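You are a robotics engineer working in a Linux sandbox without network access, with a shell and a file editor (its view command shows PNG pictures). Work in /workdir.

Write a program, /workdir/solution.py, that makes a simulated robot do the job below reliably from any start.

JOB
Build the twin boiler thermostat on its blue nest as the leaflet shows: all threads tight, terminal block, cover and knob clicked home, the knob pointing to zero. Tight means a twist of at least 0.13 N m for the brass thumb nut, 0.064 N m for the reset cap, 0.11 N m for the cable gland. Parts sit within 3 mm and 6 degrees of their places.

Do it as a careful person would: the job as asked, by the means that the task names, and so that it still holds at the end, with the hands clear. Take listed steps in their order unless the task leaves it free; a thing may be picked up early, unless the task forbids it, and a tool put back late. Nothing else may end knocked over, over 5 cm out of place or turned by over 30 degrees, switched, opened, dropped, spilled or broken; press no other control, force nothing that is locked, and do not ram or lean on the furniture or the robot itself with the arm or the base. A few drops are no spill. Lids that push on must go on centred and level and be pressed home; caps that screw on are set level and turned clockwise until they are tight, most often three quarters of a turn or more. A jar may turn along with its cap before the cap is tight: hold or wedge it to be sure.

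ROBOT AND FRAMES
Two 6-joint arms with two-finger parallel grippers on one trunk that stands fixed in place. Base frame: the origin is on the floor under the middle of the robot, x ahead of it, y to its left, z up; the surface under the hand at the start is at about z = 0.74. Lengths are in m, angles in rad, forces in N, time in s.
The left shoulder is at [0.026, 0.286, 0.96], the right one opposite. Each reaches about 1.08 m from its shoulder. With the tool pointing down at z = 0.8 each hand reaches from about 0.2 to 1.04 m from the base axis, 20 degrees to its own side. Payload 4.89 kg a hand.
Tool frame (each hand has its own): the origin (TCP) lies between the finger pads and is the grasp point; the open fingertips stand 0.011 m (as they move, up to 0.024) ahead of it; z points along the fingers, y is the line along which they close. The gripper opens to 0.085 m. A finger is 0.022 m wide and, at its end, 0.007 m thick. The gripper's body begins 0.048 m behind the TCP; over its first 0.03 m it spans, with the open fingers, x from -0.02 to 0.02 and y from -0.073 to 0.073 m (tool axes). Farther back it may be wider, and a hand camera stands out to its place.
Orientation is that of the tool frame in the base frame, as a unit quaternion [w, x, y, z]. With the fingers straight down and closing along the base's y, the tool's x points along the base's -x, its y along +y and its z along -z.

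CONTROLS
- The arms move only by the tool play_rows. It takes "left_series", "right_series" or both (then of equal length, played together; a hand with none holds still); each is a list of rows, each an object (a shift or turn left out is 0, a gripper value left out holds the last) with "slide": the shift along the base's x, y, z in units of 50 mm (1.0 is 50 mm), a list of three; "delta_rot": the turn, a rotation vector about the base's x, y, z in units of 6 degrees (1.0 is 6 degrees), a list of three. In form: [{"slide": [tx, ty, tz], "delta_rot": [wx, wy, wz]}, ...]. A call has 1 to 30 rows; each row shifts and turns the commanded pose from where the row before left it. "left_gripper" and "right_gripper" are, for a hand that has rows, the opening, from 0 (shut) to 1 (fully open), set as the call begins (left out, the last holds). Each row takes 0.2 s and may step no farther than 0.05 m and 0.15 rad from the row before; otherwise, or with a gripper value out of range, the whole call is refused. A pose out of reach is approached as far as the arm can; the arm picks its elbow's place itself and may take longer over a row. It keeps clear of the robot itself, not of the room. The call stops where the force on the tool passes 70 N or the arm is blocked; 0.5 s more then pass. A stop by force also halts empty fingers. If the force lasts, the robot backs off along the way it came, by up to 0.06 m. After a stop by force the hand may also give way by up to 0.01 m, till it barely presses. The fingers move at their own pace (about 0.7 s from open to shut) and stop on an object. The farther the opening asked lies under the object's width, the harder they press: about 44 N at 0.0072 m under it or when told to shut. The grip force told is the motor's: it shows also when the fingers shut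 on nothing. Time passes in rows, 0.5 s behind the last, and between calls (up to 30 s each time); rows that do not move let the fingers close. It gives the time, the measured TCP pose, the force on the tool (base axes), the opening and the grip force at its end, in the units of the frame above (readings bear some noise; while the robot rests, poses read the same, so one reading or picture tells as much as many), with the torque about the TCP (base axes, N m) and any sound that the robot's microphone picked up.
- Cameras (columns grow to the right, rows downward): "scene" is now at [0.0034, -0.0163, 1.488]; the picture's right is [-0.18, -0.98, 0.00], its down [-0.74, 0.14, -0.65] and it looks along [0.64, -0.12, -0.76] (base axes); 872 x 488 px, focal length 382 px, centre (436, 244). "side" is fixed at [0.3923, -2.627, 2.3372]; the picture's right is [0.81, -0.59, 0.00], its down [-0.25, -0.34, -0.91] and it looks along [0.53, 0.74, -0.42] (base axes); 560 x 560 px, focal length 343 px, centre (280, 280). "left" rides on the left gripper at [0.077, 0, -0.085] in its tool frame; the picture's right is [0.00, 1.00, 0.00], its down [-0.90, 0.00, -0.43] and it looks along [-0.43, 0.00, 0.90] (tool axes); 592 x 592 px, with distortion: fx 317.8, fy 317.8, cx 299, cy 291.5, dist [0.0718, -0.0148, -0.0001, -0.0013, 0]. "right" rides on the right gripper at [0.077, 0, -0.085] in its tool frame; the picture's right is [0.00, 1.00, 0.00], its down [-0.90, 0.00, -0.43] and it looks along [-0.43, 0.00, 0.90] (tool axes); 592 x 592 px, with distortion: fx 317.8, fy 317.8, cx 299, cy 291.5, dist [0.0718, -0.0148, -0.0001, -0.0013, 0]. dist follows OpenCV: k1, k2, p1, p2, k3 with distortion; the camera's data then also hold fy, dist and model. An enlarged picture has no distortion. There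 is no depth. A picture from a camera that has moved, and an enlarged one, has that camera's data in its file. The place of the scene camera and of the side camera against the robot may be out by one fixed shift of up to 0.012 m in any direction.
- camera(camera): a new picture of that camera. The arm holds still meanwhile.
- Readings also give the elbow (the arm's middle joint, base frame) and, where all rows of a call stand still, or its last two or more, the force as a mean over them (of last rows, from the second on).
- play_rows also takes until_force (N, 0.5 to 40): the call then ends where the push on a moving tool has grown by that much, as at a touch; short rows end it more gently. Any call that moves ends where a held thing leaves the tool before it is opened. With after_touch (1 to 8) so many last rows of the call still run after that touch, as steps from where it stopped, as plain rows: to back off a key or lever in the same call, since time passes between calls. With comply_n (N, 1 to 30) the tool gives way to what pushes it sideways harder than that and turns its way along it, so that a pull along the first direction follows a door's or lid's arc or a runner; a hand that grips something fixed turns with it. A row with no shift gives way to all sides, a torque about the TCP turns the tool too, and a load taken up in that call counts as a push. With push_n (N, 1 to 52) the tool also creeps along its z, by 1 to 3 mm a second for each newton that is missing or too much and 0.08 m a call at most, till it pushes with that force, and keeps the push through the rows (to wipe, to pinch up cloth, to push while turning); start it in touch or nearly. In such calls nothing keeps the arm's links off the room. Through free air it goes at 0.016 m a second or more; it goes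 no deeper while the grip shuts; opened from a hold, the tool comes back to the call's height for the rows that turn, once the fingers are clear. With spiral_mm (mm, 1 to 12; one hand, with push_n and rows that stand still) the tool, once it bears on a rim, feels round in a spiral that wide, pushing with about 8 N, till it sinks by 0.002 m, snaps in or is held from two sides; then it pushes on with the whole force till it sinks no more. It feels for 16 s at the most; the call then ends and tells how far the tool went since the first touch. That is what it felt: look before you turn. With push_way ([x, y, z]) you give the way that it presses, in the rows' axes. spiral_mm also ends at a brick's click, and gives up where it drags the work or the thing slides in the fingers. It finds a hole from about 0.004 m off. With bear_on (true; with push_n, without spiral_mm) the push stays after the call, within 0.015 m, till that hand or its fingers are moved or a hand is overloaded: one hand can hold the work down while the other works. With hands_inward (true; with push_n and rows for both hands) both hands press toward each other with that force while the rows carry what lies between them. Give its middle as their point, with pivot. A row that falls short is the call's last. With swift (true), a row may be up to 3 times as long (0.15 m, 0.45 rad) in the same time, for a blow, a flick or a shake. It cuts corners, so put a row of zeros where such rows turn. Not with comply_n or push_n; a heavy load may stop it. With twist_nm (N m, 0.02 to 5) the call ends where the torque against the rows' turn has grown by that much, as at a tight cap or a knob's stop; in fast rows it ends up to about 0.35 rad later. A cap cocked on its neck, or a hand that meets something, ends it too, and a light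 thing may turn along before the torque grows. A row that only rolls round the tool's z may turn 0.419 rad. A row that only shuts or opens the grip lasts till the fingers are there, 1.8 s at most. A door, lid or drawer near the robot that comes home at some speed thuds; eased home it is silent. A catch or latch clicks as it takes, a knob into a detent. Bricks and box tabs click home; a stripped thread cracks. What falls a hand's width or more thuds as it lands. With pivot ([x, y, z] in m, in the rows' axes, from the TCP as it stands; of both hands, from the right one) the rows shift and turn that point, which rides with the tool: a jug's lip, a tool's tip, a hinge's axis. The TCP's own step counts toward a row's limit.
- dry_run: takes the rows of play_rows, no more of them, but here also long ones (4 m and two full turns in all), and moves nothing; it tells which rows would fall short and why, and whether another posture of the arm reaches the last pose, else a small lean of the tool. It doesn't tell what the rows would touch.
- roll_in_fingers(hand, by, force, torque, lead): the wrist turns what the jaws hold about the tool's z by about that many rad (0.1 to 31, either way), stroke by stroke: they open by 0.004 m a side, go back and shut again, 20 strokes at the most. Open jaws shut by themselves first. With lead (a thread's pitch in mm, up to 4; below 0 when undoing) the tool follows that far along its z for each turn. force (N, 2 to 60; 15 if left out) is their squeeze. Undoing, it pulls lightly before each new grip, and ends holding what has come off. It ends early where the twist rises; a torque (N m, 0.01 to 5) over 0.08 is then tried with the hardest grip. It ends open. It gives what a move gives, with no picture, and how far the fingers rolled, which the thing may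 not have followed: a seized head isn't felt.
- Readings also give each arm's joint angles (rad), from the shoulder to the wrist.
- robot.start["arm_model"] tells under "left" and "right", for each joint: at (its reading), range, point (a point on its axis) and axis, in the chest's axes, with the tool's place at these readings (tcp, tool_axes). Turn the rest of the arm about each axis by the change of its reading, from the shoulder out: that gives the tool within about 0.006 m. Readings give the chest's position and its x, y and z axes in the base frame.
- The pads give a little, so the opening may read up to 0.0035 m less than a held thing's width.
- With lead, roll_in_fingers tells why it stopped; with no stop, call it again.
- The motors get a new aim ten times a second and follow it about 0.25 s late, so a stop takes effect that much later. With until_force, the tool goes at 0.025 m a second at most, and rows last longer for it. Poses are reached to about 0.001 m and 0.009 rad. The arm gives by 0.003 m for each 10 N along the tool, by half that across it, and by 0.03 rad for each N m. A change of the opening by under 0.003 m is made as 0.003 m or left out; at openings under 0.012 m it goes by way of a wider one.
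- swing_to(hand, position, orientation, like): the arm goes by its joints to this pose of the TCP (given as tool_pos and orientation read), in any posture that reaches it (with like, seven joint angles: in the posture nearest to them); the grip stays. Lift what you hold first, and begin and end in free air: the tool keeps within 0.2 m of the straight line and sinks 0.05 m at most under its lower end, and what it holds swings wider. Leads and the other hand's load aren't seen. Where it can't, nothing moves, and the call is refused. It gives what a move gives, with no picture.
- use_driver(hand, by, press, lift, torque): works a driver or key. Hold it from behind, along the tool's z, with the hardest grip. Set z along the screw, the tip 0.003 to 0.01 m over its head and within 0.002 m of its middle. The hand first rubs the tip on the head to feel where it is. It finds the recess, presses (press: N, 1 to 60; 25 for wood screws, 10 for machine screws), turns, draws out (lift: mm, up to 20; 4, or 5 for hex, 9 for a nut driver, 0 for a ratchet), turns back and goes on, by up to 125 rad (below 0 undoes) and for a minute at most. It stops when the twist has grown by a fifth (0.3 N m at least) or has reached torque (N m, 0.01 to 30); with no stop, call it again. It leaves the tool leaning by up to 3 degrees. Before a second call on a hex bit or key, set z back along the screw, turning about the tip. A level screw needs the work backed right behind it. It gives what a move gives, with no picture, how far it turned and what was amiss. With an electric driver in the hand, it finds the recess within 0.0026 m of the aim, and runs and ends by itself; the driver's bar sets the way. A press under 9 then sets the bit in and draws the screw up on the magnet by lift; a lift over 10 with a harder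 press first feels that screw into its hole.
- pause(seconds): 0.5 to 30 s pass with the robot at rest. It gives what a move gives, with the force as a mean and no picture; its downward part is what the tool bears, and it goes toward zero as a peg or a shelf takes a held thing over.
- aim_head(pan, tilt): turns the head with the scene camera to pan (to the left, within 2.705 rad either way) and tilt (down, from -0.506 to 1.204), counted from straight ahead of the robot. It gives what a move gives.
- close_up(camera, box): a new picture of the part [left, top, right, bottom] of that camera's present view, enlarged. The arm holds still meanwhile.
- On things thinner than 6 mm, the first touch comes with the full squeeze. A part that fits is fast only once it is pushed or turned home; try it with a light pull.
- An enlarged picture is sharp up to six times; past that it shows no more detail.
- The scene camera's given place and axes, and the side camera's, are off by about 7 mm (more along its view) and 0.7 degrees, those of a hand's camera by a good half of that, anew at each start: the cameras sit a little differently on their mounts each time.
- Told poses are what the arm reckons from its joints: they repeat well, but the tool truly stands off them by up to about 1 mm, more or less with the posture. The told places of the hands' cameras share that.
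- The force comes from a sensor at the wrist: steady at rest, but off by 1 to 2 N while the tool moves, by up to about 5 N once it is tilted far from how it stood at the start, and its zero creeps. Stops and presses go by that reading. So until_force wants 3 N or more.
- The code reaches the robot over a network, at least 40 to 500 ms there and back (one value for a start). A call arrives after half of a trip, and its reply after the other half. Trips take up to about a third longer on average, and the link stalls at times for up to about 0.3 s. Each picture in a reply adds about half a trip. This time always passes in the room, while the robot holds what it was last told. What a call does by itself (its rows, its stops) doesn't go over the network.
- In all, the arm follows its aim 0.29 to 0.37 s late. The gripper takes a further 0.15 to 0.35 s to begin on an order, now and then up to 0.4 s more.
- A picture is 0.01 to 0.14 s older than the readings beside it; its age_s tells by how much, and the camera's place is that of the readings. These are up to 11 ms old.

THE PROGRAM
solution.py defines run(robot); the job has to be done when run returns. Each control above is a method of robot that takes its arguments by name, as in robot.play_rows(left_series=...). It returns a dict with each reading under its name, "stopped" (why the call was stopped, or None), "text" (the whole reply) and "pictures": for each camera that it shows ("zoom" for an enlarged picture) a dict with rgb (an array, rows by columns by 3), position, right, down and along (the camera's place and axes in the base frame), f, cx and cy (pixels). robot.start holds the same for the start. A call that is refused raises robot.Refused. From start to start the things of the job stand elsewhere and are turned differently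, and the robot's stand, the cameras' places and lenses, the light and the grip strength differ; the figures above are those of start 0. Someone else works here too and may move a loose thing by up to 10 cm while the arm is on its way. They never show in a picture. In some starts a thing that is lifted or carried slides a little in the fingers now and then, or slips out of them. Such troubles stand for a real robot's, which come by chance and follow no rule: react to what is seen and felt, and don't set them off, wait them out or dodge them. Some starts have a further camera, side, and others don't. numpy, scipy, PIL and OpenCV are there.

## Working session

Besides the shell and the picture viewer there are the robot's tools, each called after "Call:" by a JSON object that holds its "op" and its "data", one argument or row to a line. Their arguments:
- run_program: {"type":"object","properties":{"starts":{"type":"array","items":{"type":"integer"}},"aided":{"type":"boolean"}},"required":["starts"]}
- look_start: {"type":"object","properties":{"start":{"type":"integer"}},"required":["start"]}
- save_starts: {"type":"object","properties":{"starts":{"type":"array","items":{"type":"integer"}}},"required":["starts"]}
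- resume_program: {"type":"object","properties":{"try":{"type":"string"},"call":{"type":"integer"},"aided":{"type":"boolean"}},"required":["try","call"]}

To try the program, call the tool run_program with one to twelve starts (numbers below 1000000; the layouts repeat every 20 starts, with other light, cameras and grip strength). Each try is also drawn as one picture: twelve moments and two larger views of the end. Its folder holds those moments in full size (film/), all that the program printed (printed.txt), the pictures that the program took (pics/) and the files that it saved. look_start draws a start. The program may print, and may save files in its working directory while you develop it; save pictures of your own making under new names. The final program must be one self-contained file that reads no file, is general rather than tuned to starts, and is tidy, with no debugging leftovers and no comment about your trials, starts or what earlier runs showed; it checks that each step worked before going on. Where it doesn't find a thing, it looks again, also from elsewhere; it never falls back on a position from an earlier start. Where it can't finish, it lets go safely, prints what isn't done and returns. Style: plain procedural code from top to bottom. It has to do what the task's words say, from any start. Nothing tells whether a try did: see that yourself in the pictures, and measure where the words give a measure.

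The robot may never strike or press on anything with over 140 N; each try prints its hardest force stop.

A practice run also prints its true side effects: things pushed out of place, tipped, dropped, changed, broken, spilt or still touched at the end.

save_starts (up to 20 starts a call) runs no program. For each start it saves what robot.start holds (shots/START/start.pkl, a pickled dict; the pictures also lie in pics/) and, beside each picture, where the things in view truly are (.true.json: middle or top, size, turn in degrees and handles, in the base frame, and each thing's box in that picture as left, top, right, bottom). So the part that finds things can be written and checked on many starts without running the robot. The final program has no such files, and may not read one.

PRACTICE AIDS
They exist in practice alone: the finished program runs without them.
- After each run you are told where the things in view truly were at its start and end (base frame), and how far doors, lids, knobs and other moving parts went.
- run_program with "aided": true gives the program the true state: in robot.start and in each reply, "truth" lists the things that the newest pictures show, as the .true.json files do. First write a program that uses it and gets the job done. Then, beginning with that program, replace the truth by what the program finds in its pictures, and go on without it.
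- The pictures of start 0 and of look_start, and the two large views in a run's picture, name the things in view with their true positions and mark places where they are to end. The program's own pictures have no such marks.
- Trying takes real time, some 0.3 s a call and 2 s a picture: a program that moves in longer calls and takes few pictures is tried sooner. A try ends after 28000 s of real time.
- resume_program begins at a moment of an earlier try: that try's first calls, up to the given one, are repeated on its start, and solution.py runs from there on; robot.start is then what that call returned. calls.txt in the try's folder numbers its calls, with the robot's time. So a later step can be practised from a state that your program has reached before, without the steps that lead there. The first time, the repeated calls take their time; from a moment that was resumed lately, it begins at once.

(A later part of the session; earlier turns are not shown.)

```bash
cd /workdir; cat src/30_edges.py src/40_arm.py
```

```text
# ---------------------------------------------------------------- fitting models to the edges in pictures


def make_view(picture, camera):
    told = frame(np.column_stack([picture['right'], picture['down'], picture['along']]), picture['position'])
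    return SimpleNamespace(rgb=picture['rgb'], f=picture['f'], centre=np.array([picture['cx'], picture['cy']]) - 0.5,
                           told=told, camera=camera, blockers=[], cache={}, whole=None)


def eye_pose(view):
    return view.told @ MOUNT_ERROR[view.camera]


def pixels(view, local):
    """Pixel places of points given in the camera's frame."""
    return view.centre + view.f * local[..., :2] / np.maximum(local[..., 2:], 1e-3)


def inside(view, uv, margin=2.0):
    return np.all((uv > margin) & (uv < np.array(view.rgb.shape[1::-1]) - 1 - margin), axis=-1)


def lookup(image, uv):
    return cv2.remap(image, np.ascontiguousarray(uv, np.float32), None, cv2.INTER_LINEAR,
                     borderMode=cv2.BORDER_REPLICATE)


def gradients(view, blur):
    """Per pixel, the colour change as a structure tensor (xx - yy, 2 xy, xx + yy), in grey levels per edge."""
    if blur not in view.cache:
        soft = cv2.GaussianBlur(view.rgb.astype(np.float32), (0, 0), blur)
        gain = np.hypot(blur, 1.0) * 2.5 / 8 / np.sqrt((soft.mean(axis=2, keepdims=True) + 30) / 110)
        gx, gy = (cv2.Sobel(soft, cv2.CV_32F, i, 1 - i) * gain for i in (1, 0))
        xx, yy, xy = (gx * gx).mean(axis=2), (gy * gy).mean(axis=2), (gx * gy).mean(axis=2)
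        view.cache[blur] = np.dstack([xx - yy, 2 * xy, xx + yy]).astype(np.float32)
    return view.cache[blur]


def screened(view, model, pose, points, others):
    """Which of the model's points are hidden by itself, by the gripper or by the other things."""
    eye, world, result = eye_pose(view)[:3, 3], apply(pose, points), np.zeros(len(points), bool)
    middle = apply(pose, model.middle) - eye
    for other, place in [(model, pose), *view.blockers, *others]:
        centre = place[:3, :3] @ other.middle + place[:3, 3] - eye
        apart = centre - middle * min(max(centre @ middle / (middle @ middle), 0), 1)
        if apart @ apart < (other.radius + model.radius) ** 2 and not result.all():
            back = inverse(place)
            result[~result] = hidden(other, apply(back, world[~result]), apply(back, eye))
    return result


def unblocked(view, model, pose, points, others):
    """Which of the model's points lie in the picture and are hidden by nothing."""
    seen = inside(view, pixels(view, apply(inverse(eye_pose(view)) @ pose, points)))
    seen[seen] = ~screened(view, model, pose, points[seen], others)
    return seen


def facing_edges(model, eye):
    """The edge samples that are an outline or a sharp crease as seen from the eye (in the model's frame)."""
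    front = np.einsum('nkj,nj->nk', model.faces, eye - model.points) > 0
    return np.flatnonzero((front[:, 0] != front[:, 1]) | (model.sharp & front[:, 0]))


def edge_normals(view, local, points, tangents):
    uv = pixels(view, apply(local, points))
    along = (pixels(view, apply(local, points + 0.1 * MM * tangents)) - uv) / (0.1 * MM)
    return uv, unit(along[:, ::-1] * [1, -1]), np.linalg.norm(along, axis=1)


def match_edges(view, model, pose, reach, others=()):
    """For each visible edge sample, the picture's edges that lie within reach across it."""
    local = inverse(eye_pose(view)) @ pose
    chosen = facing_edges(model, inverse(local)[:3, 3])
    full = model.weights[chosen].sum()
    chosen = chosen[unblocked(view, model, pose, model.points[chosen], others)]
    if len(chosen) < 8:
        return None
    points = model.points[chosen]
    uv, normals, stretch = edge_normals(view, local, points, model.tangents[chosen])
    scale = view.f / apply(local, model.middle)[2]
    step = max(reach * scale / 12, 0.4)
    offsets = np.arange(-13, 14) * step
    tensor = lookup(gradients(view, 0.8 if step < 0.9 else 1.5 if step < 2 else 3.0),
                    uv[:, None] + offsets[None, :, None] * normals[:, None])
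    across = tensor[..., 0] * (normals[:, :1] ** 2 - normals[:, 1:] ** 2) + tensor[..., 1] * 2 * normals[:, :1] * normals[:, 1:]
    profile = np.sqrt(np.maximum(1.8 * across - 0.8 * tensor[..., 2], 0))
    before, middle, after = profile[:, :-2], profile[:, 1:-1], profile[:, 2:]
    peaks = np.where((middle >= before) & (middle > after), middle, 0)
    places = offsets[1:-1] + step * np.clip(0.5 * (after - before) / np.maximum(2 * middle - before - after, 1e-6), -0.5, 0.5)
    best = np.argsort(-peaks, axis=1)[:, :4]
    peaks = np.take_along_axis(peaks, best, axis=1)
    return SimpleNamespace(
        view=view, chosen=chosen, full=full, points=points, normals=normals, scale=scale,
        targets=np.sum(uv * normals, axis=1)[:, None] + np.take_along_axis(places, best, axis=1),
        strength=peaks ** 2 / (peaks ** 2 + 12.0 ** 2) * (0.5 + 0.5 * peaks / (peaks[:, :1] + 1e-6)),
        weights=model.weights[chosen] * np.minimum(stretch / scale, 1))


def across_edges(match, local):
    return np.sum(pixels(match.view, apply(local, match.points)) * match.normals, axis=1)


def assign(match, now, width):
    """Soft assignment of samples to picture edges: the pull on each (m) and how far it is to be trusted."""
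    off = (match.targets - now[:, None]) / match.scale
    liking = match.strength * np.exp(-0.5 * (off / max(width, 0.8 / match.scale)) ** 2)
    total = liking.sum(axis=1)
    return (liking * off).sum(axis=1) / (total + 1e-9), match.weights * total / (total + 0.25), liking.max(axis=1)


def solve(matches, locate, x, spread, width):
    """Gauss-Newton on x, where locate(x, match) is the model's pose in that match's camera and x is about zero +- spread."""
    now = [across_edges(m, locate(x, m)) for m in matches]
    slopes = [np.column_stack([across_edges(m, locate(x + 1e-5 * e, m)) - base for e in np.eye(len(x))]) / (1e-5 * m.scale)
              for m, base in zip(matches, now)]
    change = np.zeros(len(x))
    for share in (1.0, 0.8, 0.65, 0.5, 0.5):
        lhs, rhs = np.diag(1 / spread ** 2), -(x + change) / spread ** 2
        for match, base, slope in zip(matches, now, slopes):
            pull, trust, _ = assign(match, base + slope @ change * match.scale, width * share)
            trust = trust * min(0.25, 40 / match.weights.sum()) / max(0.25 * MM, width * share, 1 / match.scale) ** 2
            lhs += slope.T @ (slope * trust[:, None])
            rhs += slope.T @ (pull * trust)
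        change += np.linalg.solve(lhs, rhs)
    return x + change


def edge_score(matches, locate, width=0.4 * MM):
    """The share of the visible edges that the pictures bear out."""
    found = sum(m.weights @ assign(m, across_edges(m, locate(m)), width)[2] for m in matches)
    return found / max(sum(m.weights.sum() for m in matches), 0.3 * matches[0].full)


def fit_group(things, pivot, views, reach, spread, others=()):
    """The motion that brings rigidly joined things onto the pictures' edges, and how well they then agree.
    spread holds the doubt in their given poses, along and about the pivot's axes."""
    spread, x, tails = np.asarray(spread, float), np.zeros(6), [inverse(pivot) @ pose for _, pose in things]

    def locate(values, match):
        return match.head @ twist(values) @ match.tail

    while True:
        moved, matches = [(model, pivot @ twist(x) @ tail) for (model, _), tail in zip(things, tails)], []
        for view, (i, (model, pose)) in product(views, enumerate(moved)):
            match = match_edges(view, model, pose, reach, [*others, *moved[:i], *moved[i + 1:]])
            if match:
                match.head, match.tail = inverse(eye_pose(view)) @ pivot, tails[i]
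                matches.append(match)
        if not matches:
            return np.eye(4), 0.0
        x = solve(matches, locate, x, spread, reach / 2.2)
        if reach < 0.8 * MM:
            return pivot @ twist(x) @ inverse(pivot), edge_score(matches, lambda m: locate(x, m))
        reach /= 2


def fit_pose(model, pose, views, reach, spread, others=()):
    """A pose refined on the pictures' edges, and how well they bear it out."""
    motion, score = fit_group([(model, pose)], frame(pos=apply(pose, model.middle)), views, reach, spread, others)
    return motion @ pose, score


# ---------------------------------------------------------------- the arms

SIDE = {'left': 1, 'right': -1}
UPPER_ARM, FOREARM, WRIST_OFFSET, WRIST_DROP, TOOL_LENGTH = 0.425, 0.392, 0.134, 0.1, 0.242
ARM_RADIUS, FULL_GAP = 0.06, 85.0
DOWN = np.diag([-1.0, 1.0, -1.0])
CAMERA_MOUNT = frame(turn([0, -np.radians(25.5), 0]) @ turn([0, 0, np.pi / 2]), (0.077, 0, -0.085))
MOUNT_ERROR = {'scene': np.eye(4), 'left': np.eye(4), 'right': np.eye(4)}

cell = SimpleNamespace(robot=None, reading={}, sounds=[], doubts=[], table=0.74, nest=None, fixtures={}, walls=[], parts=[],
                       held=None, working='right', looks=0,
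                       drift={hand: np.zeros(3) for hand in SIDE}, offset={hand: np.zeros(3) for hand in SIDE})


def arm_base(hand):
    return np.array([0.06, 0.42 * SIDE[hand], 0.96])


def dot(a, b):
    return np.sum(a * b, axis=-1)


def posture(hand, tools):
    """For a stack of tool poses: joint angles, whether the arm gets there, and balls that cover its forearm and wrist."""
    side, x, z = SIDE[hand], tools[:, :3, 0], tools[:, :3, 2]
    wrist = tools[:, :3, 3] - TOOL_LENGTH * z - arm_base(hand)
    reach = np.hypot(wrist[:, 0], wrist[:, 1])
    pan = np.arctan2(wrist[:, 1], wrist[:, 0]) + side * np.arcsin(np.minimum(WRIST_OFFSET / reach, 1))
    out = np.column_stack([np.cos(pan), np.sin(pan), 0 * pan])
    across = np.cross(UP, out)
    drop = unit(np.cross(z, across))
    knuckle = wrist - WRIST_DROP * drop
    bend = (dot(knuckle, out) ** 2 + knuckle[:, 2] ** 2 - UPPER_ARM ** 2 - FOREARM ** 2) / (2 * UPPER_ARM * FOREARM)
    elbow = np.arccos(np.clip(bend, -1, 1))
    lift = np.arctan2(dot(knuckle, out), knuckle[:, 2]) - np.arctan2(FOREARM * np.sin(elbow), UPPER_ARM + FOREARM * np.cos(elbow))
    pitch, lean = np.arctan2(-drop[:, 2], dot(drop, out)), np.arcsin(np.clip(dot(z, across), -1, 1))
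    roll = np.arctan2(dot(np.cross(-drop, x), z), -dot(drop, x))
    able = (bend < 0.95) & (elbow < 2.65) & (reach > 0.25) & (np.abs(roll) < 2.9) & (np.abs(lean) < 1.15) & (np.abs(pitch) < 1.35)
    forearm = out * np.sin(lift + elbow)[:, None] + UP * np.cos(lift + elbow)[:, None]
    balls = [wrist + k * z for k in (-0.01, 0.04, 0.08)] + [knuckle + k * side * across for k in (0, 0.06, 0.135)] \
        + [knuckle + 0.127 * side * across - k * forearm for k in (0.08, 0.16, 0.24)] + [(wrist + knuckle) / 2]
    return np.column_stack([pan, lift, elbow, pitch, lean, roll]), able, np.stack(balls, axis=1) + arm_base(hand)


def tool_axes(joints):
    """The tool's orientations for a stack of joint angles."""
    angles = np.column_stack([joints[:, 0], joints[:, 3], joints[:, 4], -joints[:, 5]])
    return (Rotation.from_euler('ZYX', angles[:, :3]) * Rotation.from_euler('z', angles[:, 3:])).as_matrix() @ DOWN


def fingertip(gap):
    """How far the fingertips stand ahead of the tool's origin at this opening (mm)."""
    return np.sqrt(57.15 ** 2 - (gap / 2 - 6) ** 2) - 32.95


def gripper_boxes(gap, closed=None):
    """Boxes (x0, x1, y0, y1, z0, z1 in mm) over one half of the gripper, as it closes from gap to closed."""
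    closed = gap if closed is None else closed
    inner, outer, tip = closed / 2, gap / 2, max(fingertip(gap), fingertip(closed))
    return np.array([[-11, 11, inner, outer + 7.5, tip - 40, tip],
                     [-8, 8, inner + 7, outer + 14, tip - 40, tip - 5.5],
                     [-15, 15, max(inner - 2, 0), outer + 23, tip - 54, tip - 36],
                     [-19.5, 19.5, max(inner - 12, 0), min(outer + 38, 74), -60, tip - 44],
                     [-15, 15, 20, min(outer + 54, 75), -60, tip - 56],
                     [-20, 20, 0, 75, -102, -48],
                     [-38, 38, 0, 38, -150, -98],
                     [-58, -35, 0, 22, -120, -82],
                     [30, 66, 0, 12, -140, -100],
                     [64, 99, 0, 17, -122, -84]])


@lru_cache(maxsize=None)
def gripper_shape(gap, count=None):
    return shape(16, *[box(x0, x1, *sorted((s * y0, s * y1)), z0, z1, 'dark')
                       for x0, x1, y0, y1, z0, z1 in gripper_boxes(gap)[:count] for s in (-1, 1)])


def order(name, **arguments):
    """One call to the robot; its readings and sounds are kept."""
    reply = getattr(cell.robot, name)(**arguments)
    cell.reading.update(reply)
    cell.sounds.append(str(reply.get('heard', '')))
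    return reply


def tool(hand):
    """The tool's pose, brought in line with the place last told for its camera."""
    w, x, y, z = cell.reading[hand + '_orientation']
    return frame(Rotation.from_quat([x, y, z, w]).as_matrix(), cell.reading[hand + '_tool_pos'] + cell.drift[hand])


def finger_gap(hand):
    return cell.reading[hand + '_finger_gap'] / MM


def play(hand, poses, gap=None, **options):
    """Take the tool through these poses, one to a row. Tells whether it got to the last."""
    poses = [tool(hand)] + list(poses)
    rows = [{'slide': ((b[:3, 3] - a[:3, 3]) / 0.05).tolist(),
             'delta_rot': (np.degrees(rotvec(b[:3, :3] @ a[:3, :3].T)) / 6).tolist()} for a, b in zip(poses, poses[1:])]
    if gap is not None:
        options[hand + '_gripper'] = float(np.clip(gap / FULL_GAP, 0, 1))
    for first in range(0, len(rows), 30):
        stopped = order('play_rows', **{hand + '_series': rows[first:first + 30]}, **options)['stopped']
        error = inverse(poses[min(first + 30, len(rows))]) @ tool(hand)
        if stopped or np.linalg.norm(error[:3, 3]) > 5 * MM or np.linalg.norm(rotvec(error[:3, :3])) > 0.06:
            return False
    return True


def line(start, goal, step=0.045):
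    shift, swing = goal[:3, 3] - start[:3, 3], rotvec(goal[:3, :3] @ start[:3, :3].T)
    count = int(max(np.linalg.norm(shift) / step, np.linalg.norm(swing) / 0.14)) + 1
    return [frame(turn(swing * k) @ start[:3, :3], start[:3, 3] + shift * k) for k in np.arange(1, count + 1) / count]


def move(hand, goal, step=0.045, gap=None, **options):
    return play(hand, line(tool(hand), goal, step), gap, **options)


def set_gap(hand, gap):
    return play(hand, [tool(hand)], gap)


# ---------------------------------------------------------------- travelling over the bench

GRID, GRID_CORNER, GRID_SIZE = 0.005, np.array([-0.2, -1.4]), np.array([400, 560])
LOWEST_FLIGHT = 0.075


def obstacles(*ignored):
    """Everything known to stand on the bench, as (model, pose) pairs."""
    loose = [(part.kind.model, part.pose) for part in cell.parts
             if part.pose is not None and part is not cell.held and not any(part is other for other in ignored)]
    return list(cell.fixtures.values()) + cell.walls + loose


def grid_index(points):
    index = np.clip(((points[..., :2] - GRID_CORNER) / GRID).astype(int), 0, GRID_SIZE - 1)
    return index[..., 0], index[..., 1]


def skylines(things, margin):
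    """Height maps of these things, widened for the hand and for the arm."""
    heights = np.full(GRID_SIZE, cell.table, np.float32)
    for model, pose in things:
        points = apply(pose, model.cloud)
        np.maximum.at(heights, grid_index(points), points[:, 2])
    sizes = [2 * round(width / GRID) + 1 for width in (margin, margin + ARM_RADIUS)]
    return [cv2.dilate(heights, cv2.getStructuringElement(cv2.MORPH_ELLIPSE, (n, n))) for n in sizes]


def hand_points(hand, gap):
    """Points over the gripper and what it holds, in the tool's frame."""
    points = gripper_shape(round(gap)).cloud
    if cell.held is not None and cell.held.hand == hand:
        cloud = cell.held.kind.model.cloud
        points = np.concatenate([points, apply(cell.held.in_hand, cloud[::len(cloud) // 300 + 1])])
    return points


def lift_needed(hand, poses, points, maps, margin, floor):
    """How far each pose has to rise to clear the height maps by the margin and stay above the floor."""
    balls = posture(hand, poses)[2]
    world = points @ poses[:, :3, :3].transpose(0, 2, 1) + poses[:, None, :3, 3]
    for_hand = np.maximum(maps[0][grid_index(world)] + margin, floor) - world[..., 2]
    for_arm = maps[1][grid_index(balls)] + margin + ARM_RADIUS - balls[..., 2]
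    return np.maximum(np.maximum(for_hand.max(axis=1), for_arm.max(axis=1)), 0)


def sweep(hand, start, goal):
    """Poses close together along a straight line, with the wrist's joints turning evenly."""
    first, last = posture(hand, np.array([start, goal]))[0]
    count = int(max(np.linalg.norm(goal[:3, 3] - start[:3, 3]) / 0.012, np.abs(last - first)[[0, 3, 4, 5]].sum() / 0.04)) + 2
    share = np.linspace(0, 1, count)[:, None]
    poses = np.tile(np.eye(4), (count, 1, 1))
    poses[:, :3, :3] = tool_axes(first + share * (last - first))
    poses[:, :3, 3] = start[:3, 3] + share * (goal[:3, 3] - start[:3, 3])
    return poses


def arch(heights):
    """The lowest profile over these heights that has no dip."""
    return np.minimum(np.maximum.accumulate(heights), np.maximum.accumulate(heights[::-1])[::-1])


def in_rows(poses, step):
    """Thin dense poses out to rows that gather speed and slow down again."""
    turns = np.einsum('nij,nij->n', poses[1:, :3, :3], poses[:-1, :3, :3])
    effort = np.maximum(np.linalg.norm(np.diff(poses[:, :3, 3], axis=0), axis=1) / step,
                        np.arccos(np.clip((turns - 1) / 2, -1, 1)) / 0.14)
    done = np.concatenate([[0], np.cumsum(effort + 1e-9)])
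    steps = np.ones(int(done[-1]) + 2)
    steps[[0, -1]] = 0.5
    rows = []
    for place in np.interp(np.cumsum(steps) / steps.sum() * done[-1], done, np.arange(len(poses))):
        index = min(int(place), len(poses) - 2)
        a, b, share = poses[index], poses[index + 1], place - index
        rows.append(frame(turn(share * rotvec(b[:3, :3] @ a[:3, :3].T)) @ a[:3, :3], a[:3, 3] + share * (b[:3, 3] - a[:3, 3])))
    return rows


def route(hand, start, goal, gap):
    """Rows up from start, over everything on the bench, and down to goal; None if there is no way."""
    maps, points = skylines(obstacles(), 0.02), hand_points(hand, gap)
    middle = (start[:3, 3] + goal[:3, 3]) / 2
    nearer = middle - 0.15 * unit((middle - arm_base(hand)) * [1, 1, 0])
    detours = ([], [frame(start[:3, :3], goal[:3, 3])], [frame(goal[:3, :3], start[:3, 3])],
               [frame(start[:3, :3], nearer), frame(goal[:3, :3], nearer)])
    ways = []
    for detour in detours:
        stops = [start, *detour, goal]
        poses = np.concatenate([sweep(hand, a, b) for a, b in zip(stops, stops[1:])])
        poses[:, 2, 3] = arch(poses[:, 2, 3] + lift_needed(hand, poses, points, maps, 0.02, cell.table + LOWEST_FLIGHT))
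        joints, able, _ = posture(hand, poses)
        if (able | (joints[:, 2] > 0.15) & (joints[:, 2] < 2.8) & (np.abs(joints[:, 5]) < 3)).all():
            rows = in_rows(np.concatenate([[start], poses, [goal]]), 0.046)
            ways.append((len(rows) + 60 * poses[:, 2, 3].max(), rows))
            if poses[:, 2, 3].max() < max(start[2, 3], goal[2, 3], cell.table + 0.15) + 0.03:
                break
    return min(ways, key=lambda way: way[0])[1] if ways else None


def park_pose(hand):
    return frame(DOWN, (0.42, 0.62 * SIDE[hand], 1.1))


def travel(hand, goal, gap=None):
    """Bring a hand to goal through free air, with the other hand out of its way. Tells whether it got there."""
    if cell.working not in (None, hand):
        idle, cell.working = cell.working, None
        if not travel(idle, park_pose(idle)) and not travel(idle, park_pose(idle)):
            return False
    cell.working = hand
    rows = route(hand, tool(hand), goal, max(finger_gap(hand), gap or 0))
    return rows is not None and play(hand, rows, gap)


# ---------------------------------------------------------------- taking pictures


def hand_picture(hand, column, row, half):
    """An enlarged picture of the hand camera's view around this pixel."""
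    half = np.clip(half, 49.5, 296)
    column, row = np.clip([column, row], half, 592 - half)
    reply = order('close_up', camera=hand, box=[float(v) for v in (column - half, row - half, column + half, row + half)])
    view = make_view(reply['pictures']['zoom'], hand)
    view.told = shifted(view.told, cell.offset[hand])
    view.tool = view.told @ inverse(CAMERA_MOUNT)
    cell.drift[hand] = cell.drift[hand] + view.tool[:3, 3] - tool(hand)[:3, 3]
    view.blockers = [(gripper_shape(round(finger_gap(hand)), 6), view.tool)]
    if cell.held is not None and cell.held.hand == hand:
        view.blockers.append((cell.held.kind.model, view.tool @ cell.held.in_hand))
    return view


def picture_of(hand, points, margin):
    """An enlarged picture that holds these points and a margin around them."""
    local = apply(inverse(tool(hand) @ CAMERA_MOUNT @ MOUNT_ERROR[hand]), points)
    depth = np.maximum(local[:, 2:], 0.02)
    slopes = np.clip(local[:, :2] / depth, -1, 1)
    uv = (299, 291.5) + 317.8 * slopes * (1 + 0.065 * np.sum(slopes ** 2, axis=1, keepdims=True))
    low, high = (uv - 317.8 * margin / depth).min(axis=0), (uv + 317.8 * margin / depth).max(axis=0)
    return hand_picture(hand, *(low + high) / 2, (high - low).max() / 2)


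def viewpoint(hand, target, distance, heading, slant):
    """The tool pose whose camera sees target from that distance, looking along heading, slant away from straight down."""
    sight = turn([0, 0, heading]) @ [np.sin(slant), 0, -np.cos(slant)]
    right = turn([0, 0, heading]) @ [0, -1, 0]
    axes = np.column_stack([right, np.cross(sight, right), sight]) @ turn([-0.26, 0, 0])
    return frame(axes, target - distance * sight) @ inverse(CAMERA_MOUNT)


def good_viewpoint(hand, target, distance, heading, slant):
    """The first of some viewpoints near the one asked for that the arm gets to without touching anything."""
    changes = [(1, 0, 0, 0), (1, 0, -0.17, 0), (1.15, 0, -0.17, 0), (1, 0.45, -0.1, 0), (1, -0.45, -0.1, 0), (0.88, 0, -0.17, 0),
               (1, 0, -0.17, 0.08), (1, 0.45, -0.1, 0.08), (1, -0.45, -0.1, 0.08), (1.3, 0, -0.3, 0)]
    home = unit((arm_base(hand) - target) * [1, 1, 0])
    poses = np.array([viewpoint(hand, target + nearer * home, distance * scale, heading + swing, slant + tip)
                      for scale, swing, tip, nearer in changes])
    clear = lift_needed(hand, poses, hand_points(hand, FULL_GAP), skylines(obstacles(), 0.02), 0.02, cell.table + LOWEST_FLIGHT) == 0
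    good = np.flatnonzero(posture(hand, poses)[1] & clear)
    return poses[good[0]] if len(good) else None
```

```bash
cd /workdir; cat src/50_find.py src/55_bench.py
```

```text
# ---------------------------------------------------------------- searching pictures for a model

DIRECTIONS = 8
COLOURS = ('blue', 'red', 'green', 'brass', 'copper', 'cream', 'white', 'grey', 'steel', 'dark', 'bench', 'paper')
PALE = ('cream', 'white', 'grey', 'steel', 'dark', 'paper')
CREAM = {camera: np.array([225.0, 215.0, 187.0]) for camera in MOUNT_ERROR}


def edge_maps(view, slack):
    """For each direction of edge, how clearly (in per cent) one runs within slack pixels; shrunk by half the slack."""
    if view.whole is not None:
        lines = cv2.dilate(view.lines, np.ones((slack + 3, slack + 3)))[::slack // 2, ::slack // 2]
        return edge_maps(view.whole, slack) >> lines.astype(np.int8)
    if ('edges', slack) not in view.cache:
        tensor, size, maps = gradients(view, 0.8 if slack <= 2 else 1.5), 2 * slack - 1, []
        for a in 2 * np.pi * np.arange(DIRECTIONS) / DIRECTIONS:
            power = np.maximum(tensor @ np.float32([1.8 * np.cos(a), 1.8 * np.sin(a), -0.8]), 0)
            clear = cv2.dilate(power / (power + 15 ** 2), np.ones((size, size)))[::slack // 2, ::slack // 2]
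            maps.append(cv2.blur(clear, (3, 3)) - 0.5 * cv2.blur(clear, (15, 15)))
        view.cache['edges', slack] = np.array(100 * np.array(maps), np.int8)
    return view.cache['edges', slack]


def ramp(x, zero, one):
    return np.clip((x - zero) / (one - zero), 0, 1)


def colour_maps(view):
    """For each of COLOURS, how much (in per cent) each pixel looks like it; at half size."""
    if 'colours' not in view.cache:
        cream = CREAM[view.camera]
        soft = np.log(cv2.blur(view.rgb, (3, 3))[::2, ::2] / cream.astype(np.float32) + 0.037)
        a, b, light = soft[..., 0] - soft[..., 1], soft[..., 2] - soft[..., 1], soft.mean(axis=2)
        blue = ramp(b - a, 0.35, 0.6)
        neutral = ramp(b, -0.02, 0.05) * ramp(a, 0.15, 0.05) * (1 - blue)
        maps = {'blue': blue,
                'red': ramp(a, 0.3, 0.55) * ramp(b + 0.45 * a, -0.08, 0.06),
                'green': ramp(a + b, -0.6, -0.9) * ramp(a, -0.3, -0.5),
                'brass': ramp(b, -0.22, -0.4) * ramp(a, -0.2, -0.05) * ramp(a + 0.35 * b, 0.12, 0.02),
                'copper': ramp(a, 0.12, 0.28) * ramp(b + 0.45 * a, 0, -0.1) * ramp(a + 0.35 * b, 0, 0.1),
                'cream': ramp(light, -0.8, -0.45) * ramp(np.abs(a) + np.abs(b), 0.24, 0.14),
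                'white': ramp(light, -0.7, -0.35) * ramp(np.abs(a) + np.abs(b - 0.06), 0.24, 0.14),
                'grey': neutral * ramp(light, -1.7, -1.2),
                'steel': neutral,
                'dark': ramp(light, -1.0, -1.4) * ramp(b, -0.1, -0.02) * (1 - blue),
                'bench': ramp(a + b, -0.04, -0.14) * ramp(light, -0.3, -0.6),
                'paper': ramp(a + b, -0.14, -0.04) * ramp(light, -1.3, -0.8)}
        view.cache['colours'] = np.array([100 * maps[colour] for colour in COLOURS], np.int8)
    return view.cache['colours']


def spread_directions(count):
    height, around = 1 - (2 * np.arange(count) + 1) / count, np.pi * (3 - np.sqrt(5)) * np.arange(count)
    return np.column_stack([np.sqrt(1 - height ** 2) * np.cos(around), np.sqrt(1 - height ** 2) * np.sin(around), height])


SIGHTS = spread_directions(200)


def template(model, sight):
    """What shows from one of the standard directions: edge samples with tangents, then surface samples with colours."""
    if sight not in model.templates:
        eye = model.middle + SIGHTS[sight] * (0.3 + model.radius)
        edges = facing_edges(model, eye)
        edges = edges[~hidden(model, model.points[edges], eye)]
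        lengths = np.cumsum(model.weights[edges] * np.linalg.norm(np.cross(model.tangents[edges], SIGHTS[sight]), axis=1))
        edges = edges[np.searchsorted(lengths, (np.arange(120) + 0.5) / 120 * lengths[-1])]
        skin = np.flatnonzero(model.normals @ SIGHTS[sight] > 0.25)
        skin = skin[::len(skin) // 300 + 1]
        skin = skin[~hidden(model, model.skin[skin], eye)]
        skin = skin[np.linspace(0, len(skin) - 1, 60).astype(int)]
        paints = np.argmax(model.colours[skin, None] == COLOURS, axis=1)
        model.templates[sight] = np.block([[model.points[edges].T, model.skin[skin].T],
                                           [model.tangents[edges].T, np.tile(paints, (3, 1))]]).astype(np.float32)
    return model.templates[sight]


def summed(maps, layers, u, v, offsets):
    """Means over each row of samples with the samples moved by each offset, and the share of them that lies in the maps."""
    rows, columns = maps.shape[1:]
    valid = (u > 1) & (u < columns - 2) & (v > 1) & (v < rows - 2)
    places = np.where(valid, (layers * rows + (v + 0.5).astype(int)) * columns + (u + 0.5).astype(int), -maps.size)
    maps.flat[0] = 0
    sums = [maps.take(places + offset, mode='clip').sum(axis=1, dtype=np.int32) for offset in np.round(offsets).astype(int) @ [1, columns]]
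    return np.column_stack(sums) / (100 * u.shape[1]), valid.mean(axis=1, keepdims=True)


def scan(model, poses, views, shifts, slack, stride):
    """How well the model's edges and colours agree with the pictures, for each of the poses under each small shift."""
    sums, counts, n = np.zeros((2, len(poses), len(shifts))), np.zeros((2, len(poses), 1)), 120 // stride
    for view in views:
        local = (inverse(eye_pose(view)) @ poses).astype(np.float32)
        middles = local[:, :3, :3] @ model.middle + local[:, :3, 3]
        near = np.flatnonzero(inside(view, pixels(view, middles), -0.5 * model.radius * view.f / 0.4) & (middles[:, 2] > 0.05))
        if not len(near):
            continue
        rots, middle = local[near, :3, :3], middles[near].mean(axis=0)
        sights, which = np.unique(np.argmin((middles[near, None] @ rots)[:, 0] @ SIGHTS.T, axis=1), return_inverse=True)
        samples = np.array([template(model, sight)[:, ::stride] for sight in sights])[which]
        points, tangents = rots @ samples[:, :3] + local[near, :3, 3:], rots @ samples[:, 3:, :n]
        x, y = points[:, 0] / points[:, 2], points[:, 1] / points[:, 2]
        across = np.arctan2(x[:, :n] * tangents[:, 2] - tangents[:, 0], tangents[:, 1] - y[:, :n] * tangents[:, 2])
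        u, v = x * float(view.f) + float(view.centre[0]), y * float(view.f) + float(view.centre[1])
        offsets = pixels(view, middle + shifts @ eye_pose(view)[:3, :3]) - pixels(view, middle)
        shrink = 2 ** int(np.clip(np.round(np.log2(slack * view.f / middle[2])), 1, 5) - 1)
        bins = np.round(across / np.pi * DIRECTIONS).astype(int) % DIRECTIONS
        results = (summed(edge_maps(view, 2 * shrink), bins, u[:, :n] / shrink, v[:, :n] / shrink, offsets / shrink),
                   summed(colour_maps(view), samples[:, 3, n:].astype(int), u[:, n:] / 2, v[:, n:] / 2, offsets / 2))
        for i, (means, shares) in enumerate(results):
            sums[i, near] += means
            counts[i, near] += shares
    return np.sum(sums / (counts + 0.3) * [[[1.0]], [[0.6]]], axis=0)


def square_of_shifts(radius, step, heights=(0.0,)):
    steps = np.arange(-round(radius / step), round(radius / step) + 1) * step
    return np.array([(x, y, z) for x in steps for y in steps for z in heights])


def ranked(model, poses, views, slack, shifts=np.zeros((1, 3)), stride=1):
    """Each pose under its best shift, those that agree best with the pictures first."""
    poses = np.array(poses)
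    scores = np.concatenate([scan(model, poses[i:i + 10000], views, shifts, slack, stride) for i in range(0, len(poses), 10000)])
    poses[:, :3, 3] += shifts[scores.argmax(axis=1)]
    return poses[np.argsort(-scores.max(axis=1))]


def best_shift(model, poses, views, radius, step):
    return ranked(model, poses, views, 0.7 * step, square_of_shifts(radius, step))[0]


def share_in_view(view, model, pose):
    local = apply(inverse(eye_pose(view)) @ pose, model.cloud[::len(model.cloud) // 40 + 1])
    return np.mean(inside(view, pixels(view, local)))


def sampled_skin(view, model, pose, others):
    """Pixel places and colours of some of the model's surface samples that this picture shows."""
    local = inverse(eye_pose(view)) @ pose
    skin = np.flatnonzero(dot(model.normals, unit(inverse(local)[:3, 3] - model.skin)) > 0.3)
    skin = skin[::len(skin) // 400 + 1]
    skin = skin[unblocked(view, model, pose, model.skin[skin], others)]
    return pixels(view, apply(local, model.skin[skin])), model.colours[skin]


def colour_score(model, pose, views, others):
    """How far the pictures show the model's colours where they should be; small patches count for more than their size."""
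    sums, counts = np.zeros(len(COLOURS)), np.zeros(len(COLOURS))
    for view in views:
        uv, colours = sampled_skin(view, model, pose, others)
        layers, (columns, rows) = np.argmax(colours[:, None] == COLOURS, axis=1), np.round(uv / 2).astype(int).T
        np.add.at(sums, layers, colour_maps(view)[layers, rows, columns] / 100)
        np.add.at(counts, layers, 1)
    return np.sum(sums / np.sqrt(counts + 1e-9)) / (np.sqrt(counts).sum() + 1)


def unexplained(view, known):
    """The picture with the colours and edges that the known things account for toned down."""
    colours = colour_maps(view)
    taken, lines = np.zeros(colours.shape, np.uint8), np.zeros(view.rgb.shape[:2], np.uint8)
    for model, pose in known + view.blockers:
        local = inverse(eye_pose(view)) @ pose
        middle = apply(local, model.middle)
        if model is BACK_PANEL or not inside(view, pixels(view, middle), -2 * view.f * model.radius / max(middle[2], 0.05)):
            continue
        for corners, paint in zip(model.slabs, model.paints):
            hull = cv2.convexHull(np.round(pixels(view, apply(local, corners)) / 2).astype(np.int32))
            cv2.fillConvexPoly(taken[COLOURS.index(paint)], hull, 1)
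        uv = pixels(view, apply(local, model.points[facing_edges(model, inverse(local)[:3, 3])]))
        columns, rows = np.round(uv[inside(view, uv)]).astype(int).T
        lines[rows, columns] = 1
    pale, grow = [COLOURS.index(colour) for colour in PALE], 2 * int(view.f / 900 + 1) + 1
    taken[pale] = taken[pale].max(axis=0)
    taken = np.array([cv2.dilate(mask, np.ones((grow, grow))) for mask in taken])
    return SimpleNamespace(**{**vars(view), 'whole': view, 'lines': lines, 'taken': taken,
                              'cache': {'colours': colours >> taken.astype(np.int8)}})


def colour_spots(views, colour, size, heights, low, high):
    """Places over a part of the bench where the pictures agree on this colour."""
    pitch, layer = max(3 * MM, size / 4), COLOURS.index(colour)
    columns, rows = ((high - low) / pitch).astype(int) + 1
    votes = np.zeros((len(heights), rows, columns, 2), np.float32)
    for view in views:
        shown = cv2.dilate(colour_maps(view)[layer] * (1 - view.taken[layer]) / np.float32(100), np.ones((3, 3)))
        layers = np.dstack([shown, np.maximum(1 - 0.8 * view.taken.max(axis=0), shown)]).astype(np.float32)
        lens = np.array([[view.f, 0, view.centre[0]], [0, view.f, view.centre[1]], [0, 0, 2]])
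        for vote, height in zip(votes, heights):
            plane = (inverse(eye_pose(view)) @ cell.nest @ frame(pos=(*low, height)))[:3, [0, 1, 3]] * [pitch, pitch, 1]
            vote += cv2.warpPerspective(layers, lens @ plane, (columns, rows), flags=cv2.INTER_LINEAR | cv2.WARP_INVERSE_MAP)
    agreed = votes[..., 0] / (votes[..., 1] + 0.1 + 0.05 * min(len(views), 10))
    agreed = np.array([cv2.GaussianBlur(level, (0, 0), size / pitch / 3) for level in agreed])
    levels, j, i = np.nonzero(agreed > max(0.2, 0.4 * agreed.max()))
    places, strength = np.column_stack([low[0] + i * pitch, low[1] + j * pitch, heights[levels]]), agreed[levels, j, i]
    spots = []
    while len(places) and len(spots) < np.clip(0.25 / size, 6, 24):
        spots.append(places[strength.argmax()])
        distance = np.linalg.norm(places - spots[-1], axis=1)
        keep = distance > max(6 * MM, size * 0.6)
        places, strength = places[keep], (strength * np.where(distance < 20 * MM + size, 0.88, 1))[keep]
    return apply(cell.nest, np.reshape(spots, (-1, 3)))


def orientations(kind, anyhow):
    """Ways in which a part of this kind is likely to lie; with anyhow, all ways."""
    model, tilts = kind.model, np.radians(np.arange(0, 181, 3))
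    gap = np.clip(model.radius / 7, 3.5 * MM, 12 * MM) * (1.5 if anyhow else 1)
    ups = np.column_stack([np.sin(tilts), 0 * tilts, np.cos(tilts)]) if kind.round else spread_directions(2000)
    leans = np.arccos(np.clip((ups @ kind.rests.T).max(axis=1), -1, 1))
    ups = np.concatenate([kind.rests, ups[np.argsort(leans)][:np.sum(anyhow | (leans < kind.lean))]])
    rots, chosen = np.array([aligning(up, UP) for up in ups]), []
    while len(rots):
        chosen.append(rots[0])
        moves = (rots - rots[0]) @ (model.corners - model.middle)[::len(model.corners) // 60 + 1].T
        rots = rots[np.linalg.norm(moves, axis=1).max(axis=1) > gap]
    spins = np.array([turn(UP * yaw) for yaw in np.linspace(0, 2 * np.pi, round(2 * np.pi * model.radius / gap), endpoint=False)])
    return np.concatenate([spins[:1 if kind.round and abs(rot[2, 2]) > 0.999 else None] @ rot for rot in chosen])


def apart(kind, a, b):
    """The farthest that a corner of the part's box lies from itself between two poses, turns that change nothing aside."""
    corners = np.array([kind.model.low, kind.model.high, kind.model.middle + [0, 0, kind.model.radius / 2]])
    corners, turns = (corners * [0, 0, 1], kind.turns[:1]) if kind.round else (corners, kind.turns)
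    return min(np.linalg.norm(apply(a @ turned, corners) - apply(b, corners), axis=1).max() for turned in turns)


def overlap(model, pose, things):
    """How deep the model reaches into the bench or any of these things."""
    points = apply(pose, model.cloud[::len(model.cloud) // 300 + 1])
    depths = [-clearance(other, apply(inverse(place), points), MM).min() for other, place in things]
    return max([cell.table - points[:, 2].min(), *depths])


def candidates(kind, views, low, high, known, anyhow):
    """Poses in which a part of this kind may lie on a part of the bench, the likeliest first."""
    model, (colour, size, marks) = kind.model, kind.mark
    rots = orientations(kind, anyhow)
    rots, marks = np.repeat(rots, len(marks), axis=0), np.tile(marks, (len(rots), 1))
    drops = dot(rots[:, 2], marks) - np.min(rots[:, 2] @ model.corners.T, axis=1)
    skyline = skylines(known, model.radius)[0] - cell.table if anyhow else np.zeros(GRID_SIZE)
    rises, step = np.minimum(skyline, 0.16) + 0.016, np.clip(size / 5, 2.5 * MM, 5 * MM)
    x, y = np.meshgrid(np.arange(low[0], high[0], 9 * MM), np.arange(low[1], high[1], 9 * MM))
    region = apply(cell.nest, np.column_stack([x.ravel(), y.ravel(), 0 * x.ravel()]))
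    if colour:
        heights = np.arange(max(drops.min() - size / 4, 2 * MM), drops.max() + rises[grid_index(region)].max(), max(4 * MM, size / 2))
        spots = colour_spots(views, colour, size, heights, low, high)
        shifts = square_of_shifts(max(size / 3, step), step, (-step, 0, step))
    else:
        spots = region + (drops[0] + rises[grid_index(region), None] - 0.016) * UP
        spots = np.unique(np.concatenate([spots, region + drops[0] * UP]), axis=0)
        rots, drops, shifts = rots[:1], drops[:1], square_of_shifts(3 * MM, 3 * MM, (0, 3 * MM))
    for other, place in known:
        spots = spots[clearance(other, apply(inverse(place), spots), MM) > -MM]
    air = spots[:, None, 2] - cell.table - drops
    i, j = np.nonzero((air > -6 * MM - size / 2) & (air < rises[grid_index(spots)][:, None]))
    poses = np.tile(np.eye(4), (len(i), 1, 1))
    poses[:, :3, :3], poses[:, :3, 3] = rots[j], spots[i] - dot(rots[j], marks[j, None]) - np.minimum(air[i, j, None], 0) * UP
    if len(poses) * len(shifts) > 25000:
        poses = ranked(model, poses, views, 2.2 * step, stride=3)[:25000 // len(shifts)]
    return ranked(model, poses, views, step, shifts) if len(poses) else []


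def views_of(model, pose, views, count=7):
    """The pictures that show most of a thing."""
    shares = np.array([share_in_view(view, model, pose) for view in views])
    return [views[i] for i in np.argsort(-shares, kind='stable')[:count] if shares[i] > 0.25]


def judged(kind, pose, views, known, reach):
    """The pose fitted to the pictures, and how well they bear it out; zero if they don't."""
    near = views_of(kind.model, pose, views)
    pose, edges = fit_pose(kind.model, pose, near, reach, [0.005] * 3 + [0.15] * 3, known)
    colours = colour_score(kind.model, pose, near, known)
    likely = edges > 0.15 and colours > 0.2 and overlap(kind.model, pose, known) < 4 * MM
    return SimpleNamespace(pose=pose, edges=edges, colours=colours, score=(edges + 0.5 * colours) * likely)


def flipped(kind, pose, flip):
    """The pose with the part turned about its own middle."""
    return pose @ frame(turn(flip), kind.model.middle - turn(flip) @ kind.model.middle)


def polished(kind, fit, views, known):
    """The best of a fit, of its close neighbours and of the same turned end for end."""
    model, step, fits = kind.model, np.clip(kind.model.radius / 15, MM, 3 * MM), [fit]
    wobbles = [np.zeros(3), *(sign * 2.5 * step / model.radius * axis for axis in np.eye(3) for sign in (-1, 1))]
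    for flip in kind.flips:
        poses = [flipped(kind, flipped(kind, fit.pose, flip), wobble) for wobble in wobbles]
        shifts = square_of_shifts(3 * step, step, step * np.arange(-2, 3))
        fits.append(judged(kind, ranked(model, poses, views_of(model, fit.pose, views), step, shifts)[0], views, known, 2 * step))
    return max(fits, key=lambda other: other.score)


def search(kind, views, low, high, known, anyhow=False):
    """The fit of a part of this kind that lies on a part of the bench and isn't among the known things, or None."""
    tried, fits = [], []
    for pose in candidates(kind, [unexplained(view, known) for view in views], low, high, known, anyhow)[:1000]:
        if all(apart(kind, pose, other) > 0.6 * kind.model.radius for other in tried):
            tried.append(pose)
            fits.append(judged(kind, pose, views, known, np.clip(kind.model.radius / 6, 3 * MM, 8 * MM)))
            if len(fits) >= (4 if any(fit.score and fit.edges > 0.4 for fit in fits) else 10):
                break
    best = max(fits, key=lambda fit: fit.score, default=None)
    if best and best.score:
        best = polished(kind, best, views, known)
        return best if best.edges > 0.33 else None
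    return None


# ---------------------------------------------------------------- the bench and the cameras' true places


def find_nest(view):
    """The nest's pose from a picture of the whole bench, or None."""
    x, y = np.meshgrid(np.arange(0.2, 1.2, 0.004), np.arange(-0.9, 0.9, 0.004))
    places = np.stack([x, y, np.full_like(x, cell.table + 0.02)], axis=-1)
    uv = pixels(view, apply(inverse(eye_pose(view)), places))
    blue = lookup(colour_maps(view)[COLOURS.index('blue')] / np.float32(100), uv / 2) * inside(view, uv)
    density = cv2.GaussianBlur(blue, (0, 0), 8) - cv2.GaussianBlur(blue, (0, 0), 24)
    for _ in range(3):
        seed = places.reshape(-1, 3)[density.argmax()] - 0.02 * UP
        density[np.linalg.norm(places - seed, axis=-1) < 0.15] = -1
        poses = [frame(turn(UP * yaw), seed) for yaw in np.radians(np.arange(-170, -10, 4))]
        pose = best_shift(NEST, poses, [view], 0.05, 0.005)
        pose, score = fit_pose(NEST, pose, [view], 8 * MM, [0.01, 0.01, 0.0001, 0.001, 0.001, 0.05])
        if score > 0.35:
            return pose
    return None


def set_nest(pose):
    cell.nest = pose
    cell.fixtures = {name: (model, pose @ place) for name, (model, place) in FIXTURES.items()}


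def calibrate(hand, views):
    """Find where the hand's camera sits on its mount, from its pictures of the fixtures.
    Gives the nest's pose and how well the pictures bear it out."""
    spread = np.array([0.006] * 3 + [0.008] * 3 + [0.02, 0.02, 0.0005, 0.0005, 0.0005, 0.03])

    def locate(x, match):
        return inverse(match.view.told @ twist(x[:6])) @ cell.nest @ twist(x[6:]) @ match.place

    def matched(view, model, place, pose, reach):
        match = match_edges(view, model, pose, reach)
        if match:
            match.place = place
        return match

    matches, x = [], np.zeros(12)
    for view in views:
        if share_in_view(view, NEST, cell.nest) > 0.6:
            pose = best_shift(NEST, [cell.nest], [view], 0.03, 0.003)
            pose, score = fit_pose(NEST, pose, [view], 5 * MM, [0.01] * 3 + [0.02] * 3)
            if score > 0.3:
                matches.append(matched(view, NEST, at(), pose, 0.7 * MM))
    if not matches:
        return cell.nest, 0.0
    for width in (20, 8, 3, 1.5):
        x = solve(matches, locate, x, spread, width * MM)
    for reach in (4, 2, 1, 0.7):
        MOUNT_ERROR[hand], nest = twist(x[:6]), cell.nest @ twist(x[6:])
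        matches = [matched(view, model, place, nest @ place, reach * MM) for view in views for model, place in FIXTURES.values()
                   if share_in_view(view, model, nest @ place) > 0.3]
        matches = [match for match in matches if match]
        x = solve(matches, locate, x, spread, reach * MM / 2.2)
    MOUNT_ERROR[hand] = twist(x[:6])
    return cell.nest @ twist(x[6:]), edge_score(matches, lambda match: locate(x, match)) if matches else 0.0


def balance(hand, views):
    """Note how the holders' cream looks to this camera."""
    samples = []
    for view in views:
        for model, pose in cell.fixtures.values():
            uv, colours = sampled_skin(view, model, pose, [])
            columns, rows = np.round(uv[colours == 'cream']).astype(int).T
            samples.append(view.rgb[rows, columns].astype(float))
        view.cache.pop('colours', None)
    samples = np.concatenate(samples)
    clear = samples[(samples.max(axis=1) < 250) & (samples.min(axis=1) > 90)]
    if len(clear) > 50:
        CREAM[hand] = np.median(clear / clear[:, 1:2], axis=0) * np.median(samples[:, 1])


def find_leaflet(views):
    """The pose of the leaflet's stand."""
    pose = cell.nest @ at(0, 245)
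    for x, y, yaw in ((20, 8, 2.5), (4, 2, 0.5)):
        poses = [pose @ at(i * x, j * y, 0, np.radians(k * yaw)) for i in range(-10, 11) for j in range(-8, 9) for k in range(-8, 9)]
        pose = ranked(LEAFLET_FOOT, poses, views, y * MM, stride=2)[0]
    return ranked(LEAFLET, [pose @ at(x) for x in range(-48, 49, 3)], views, 5 * MM)[0]
```

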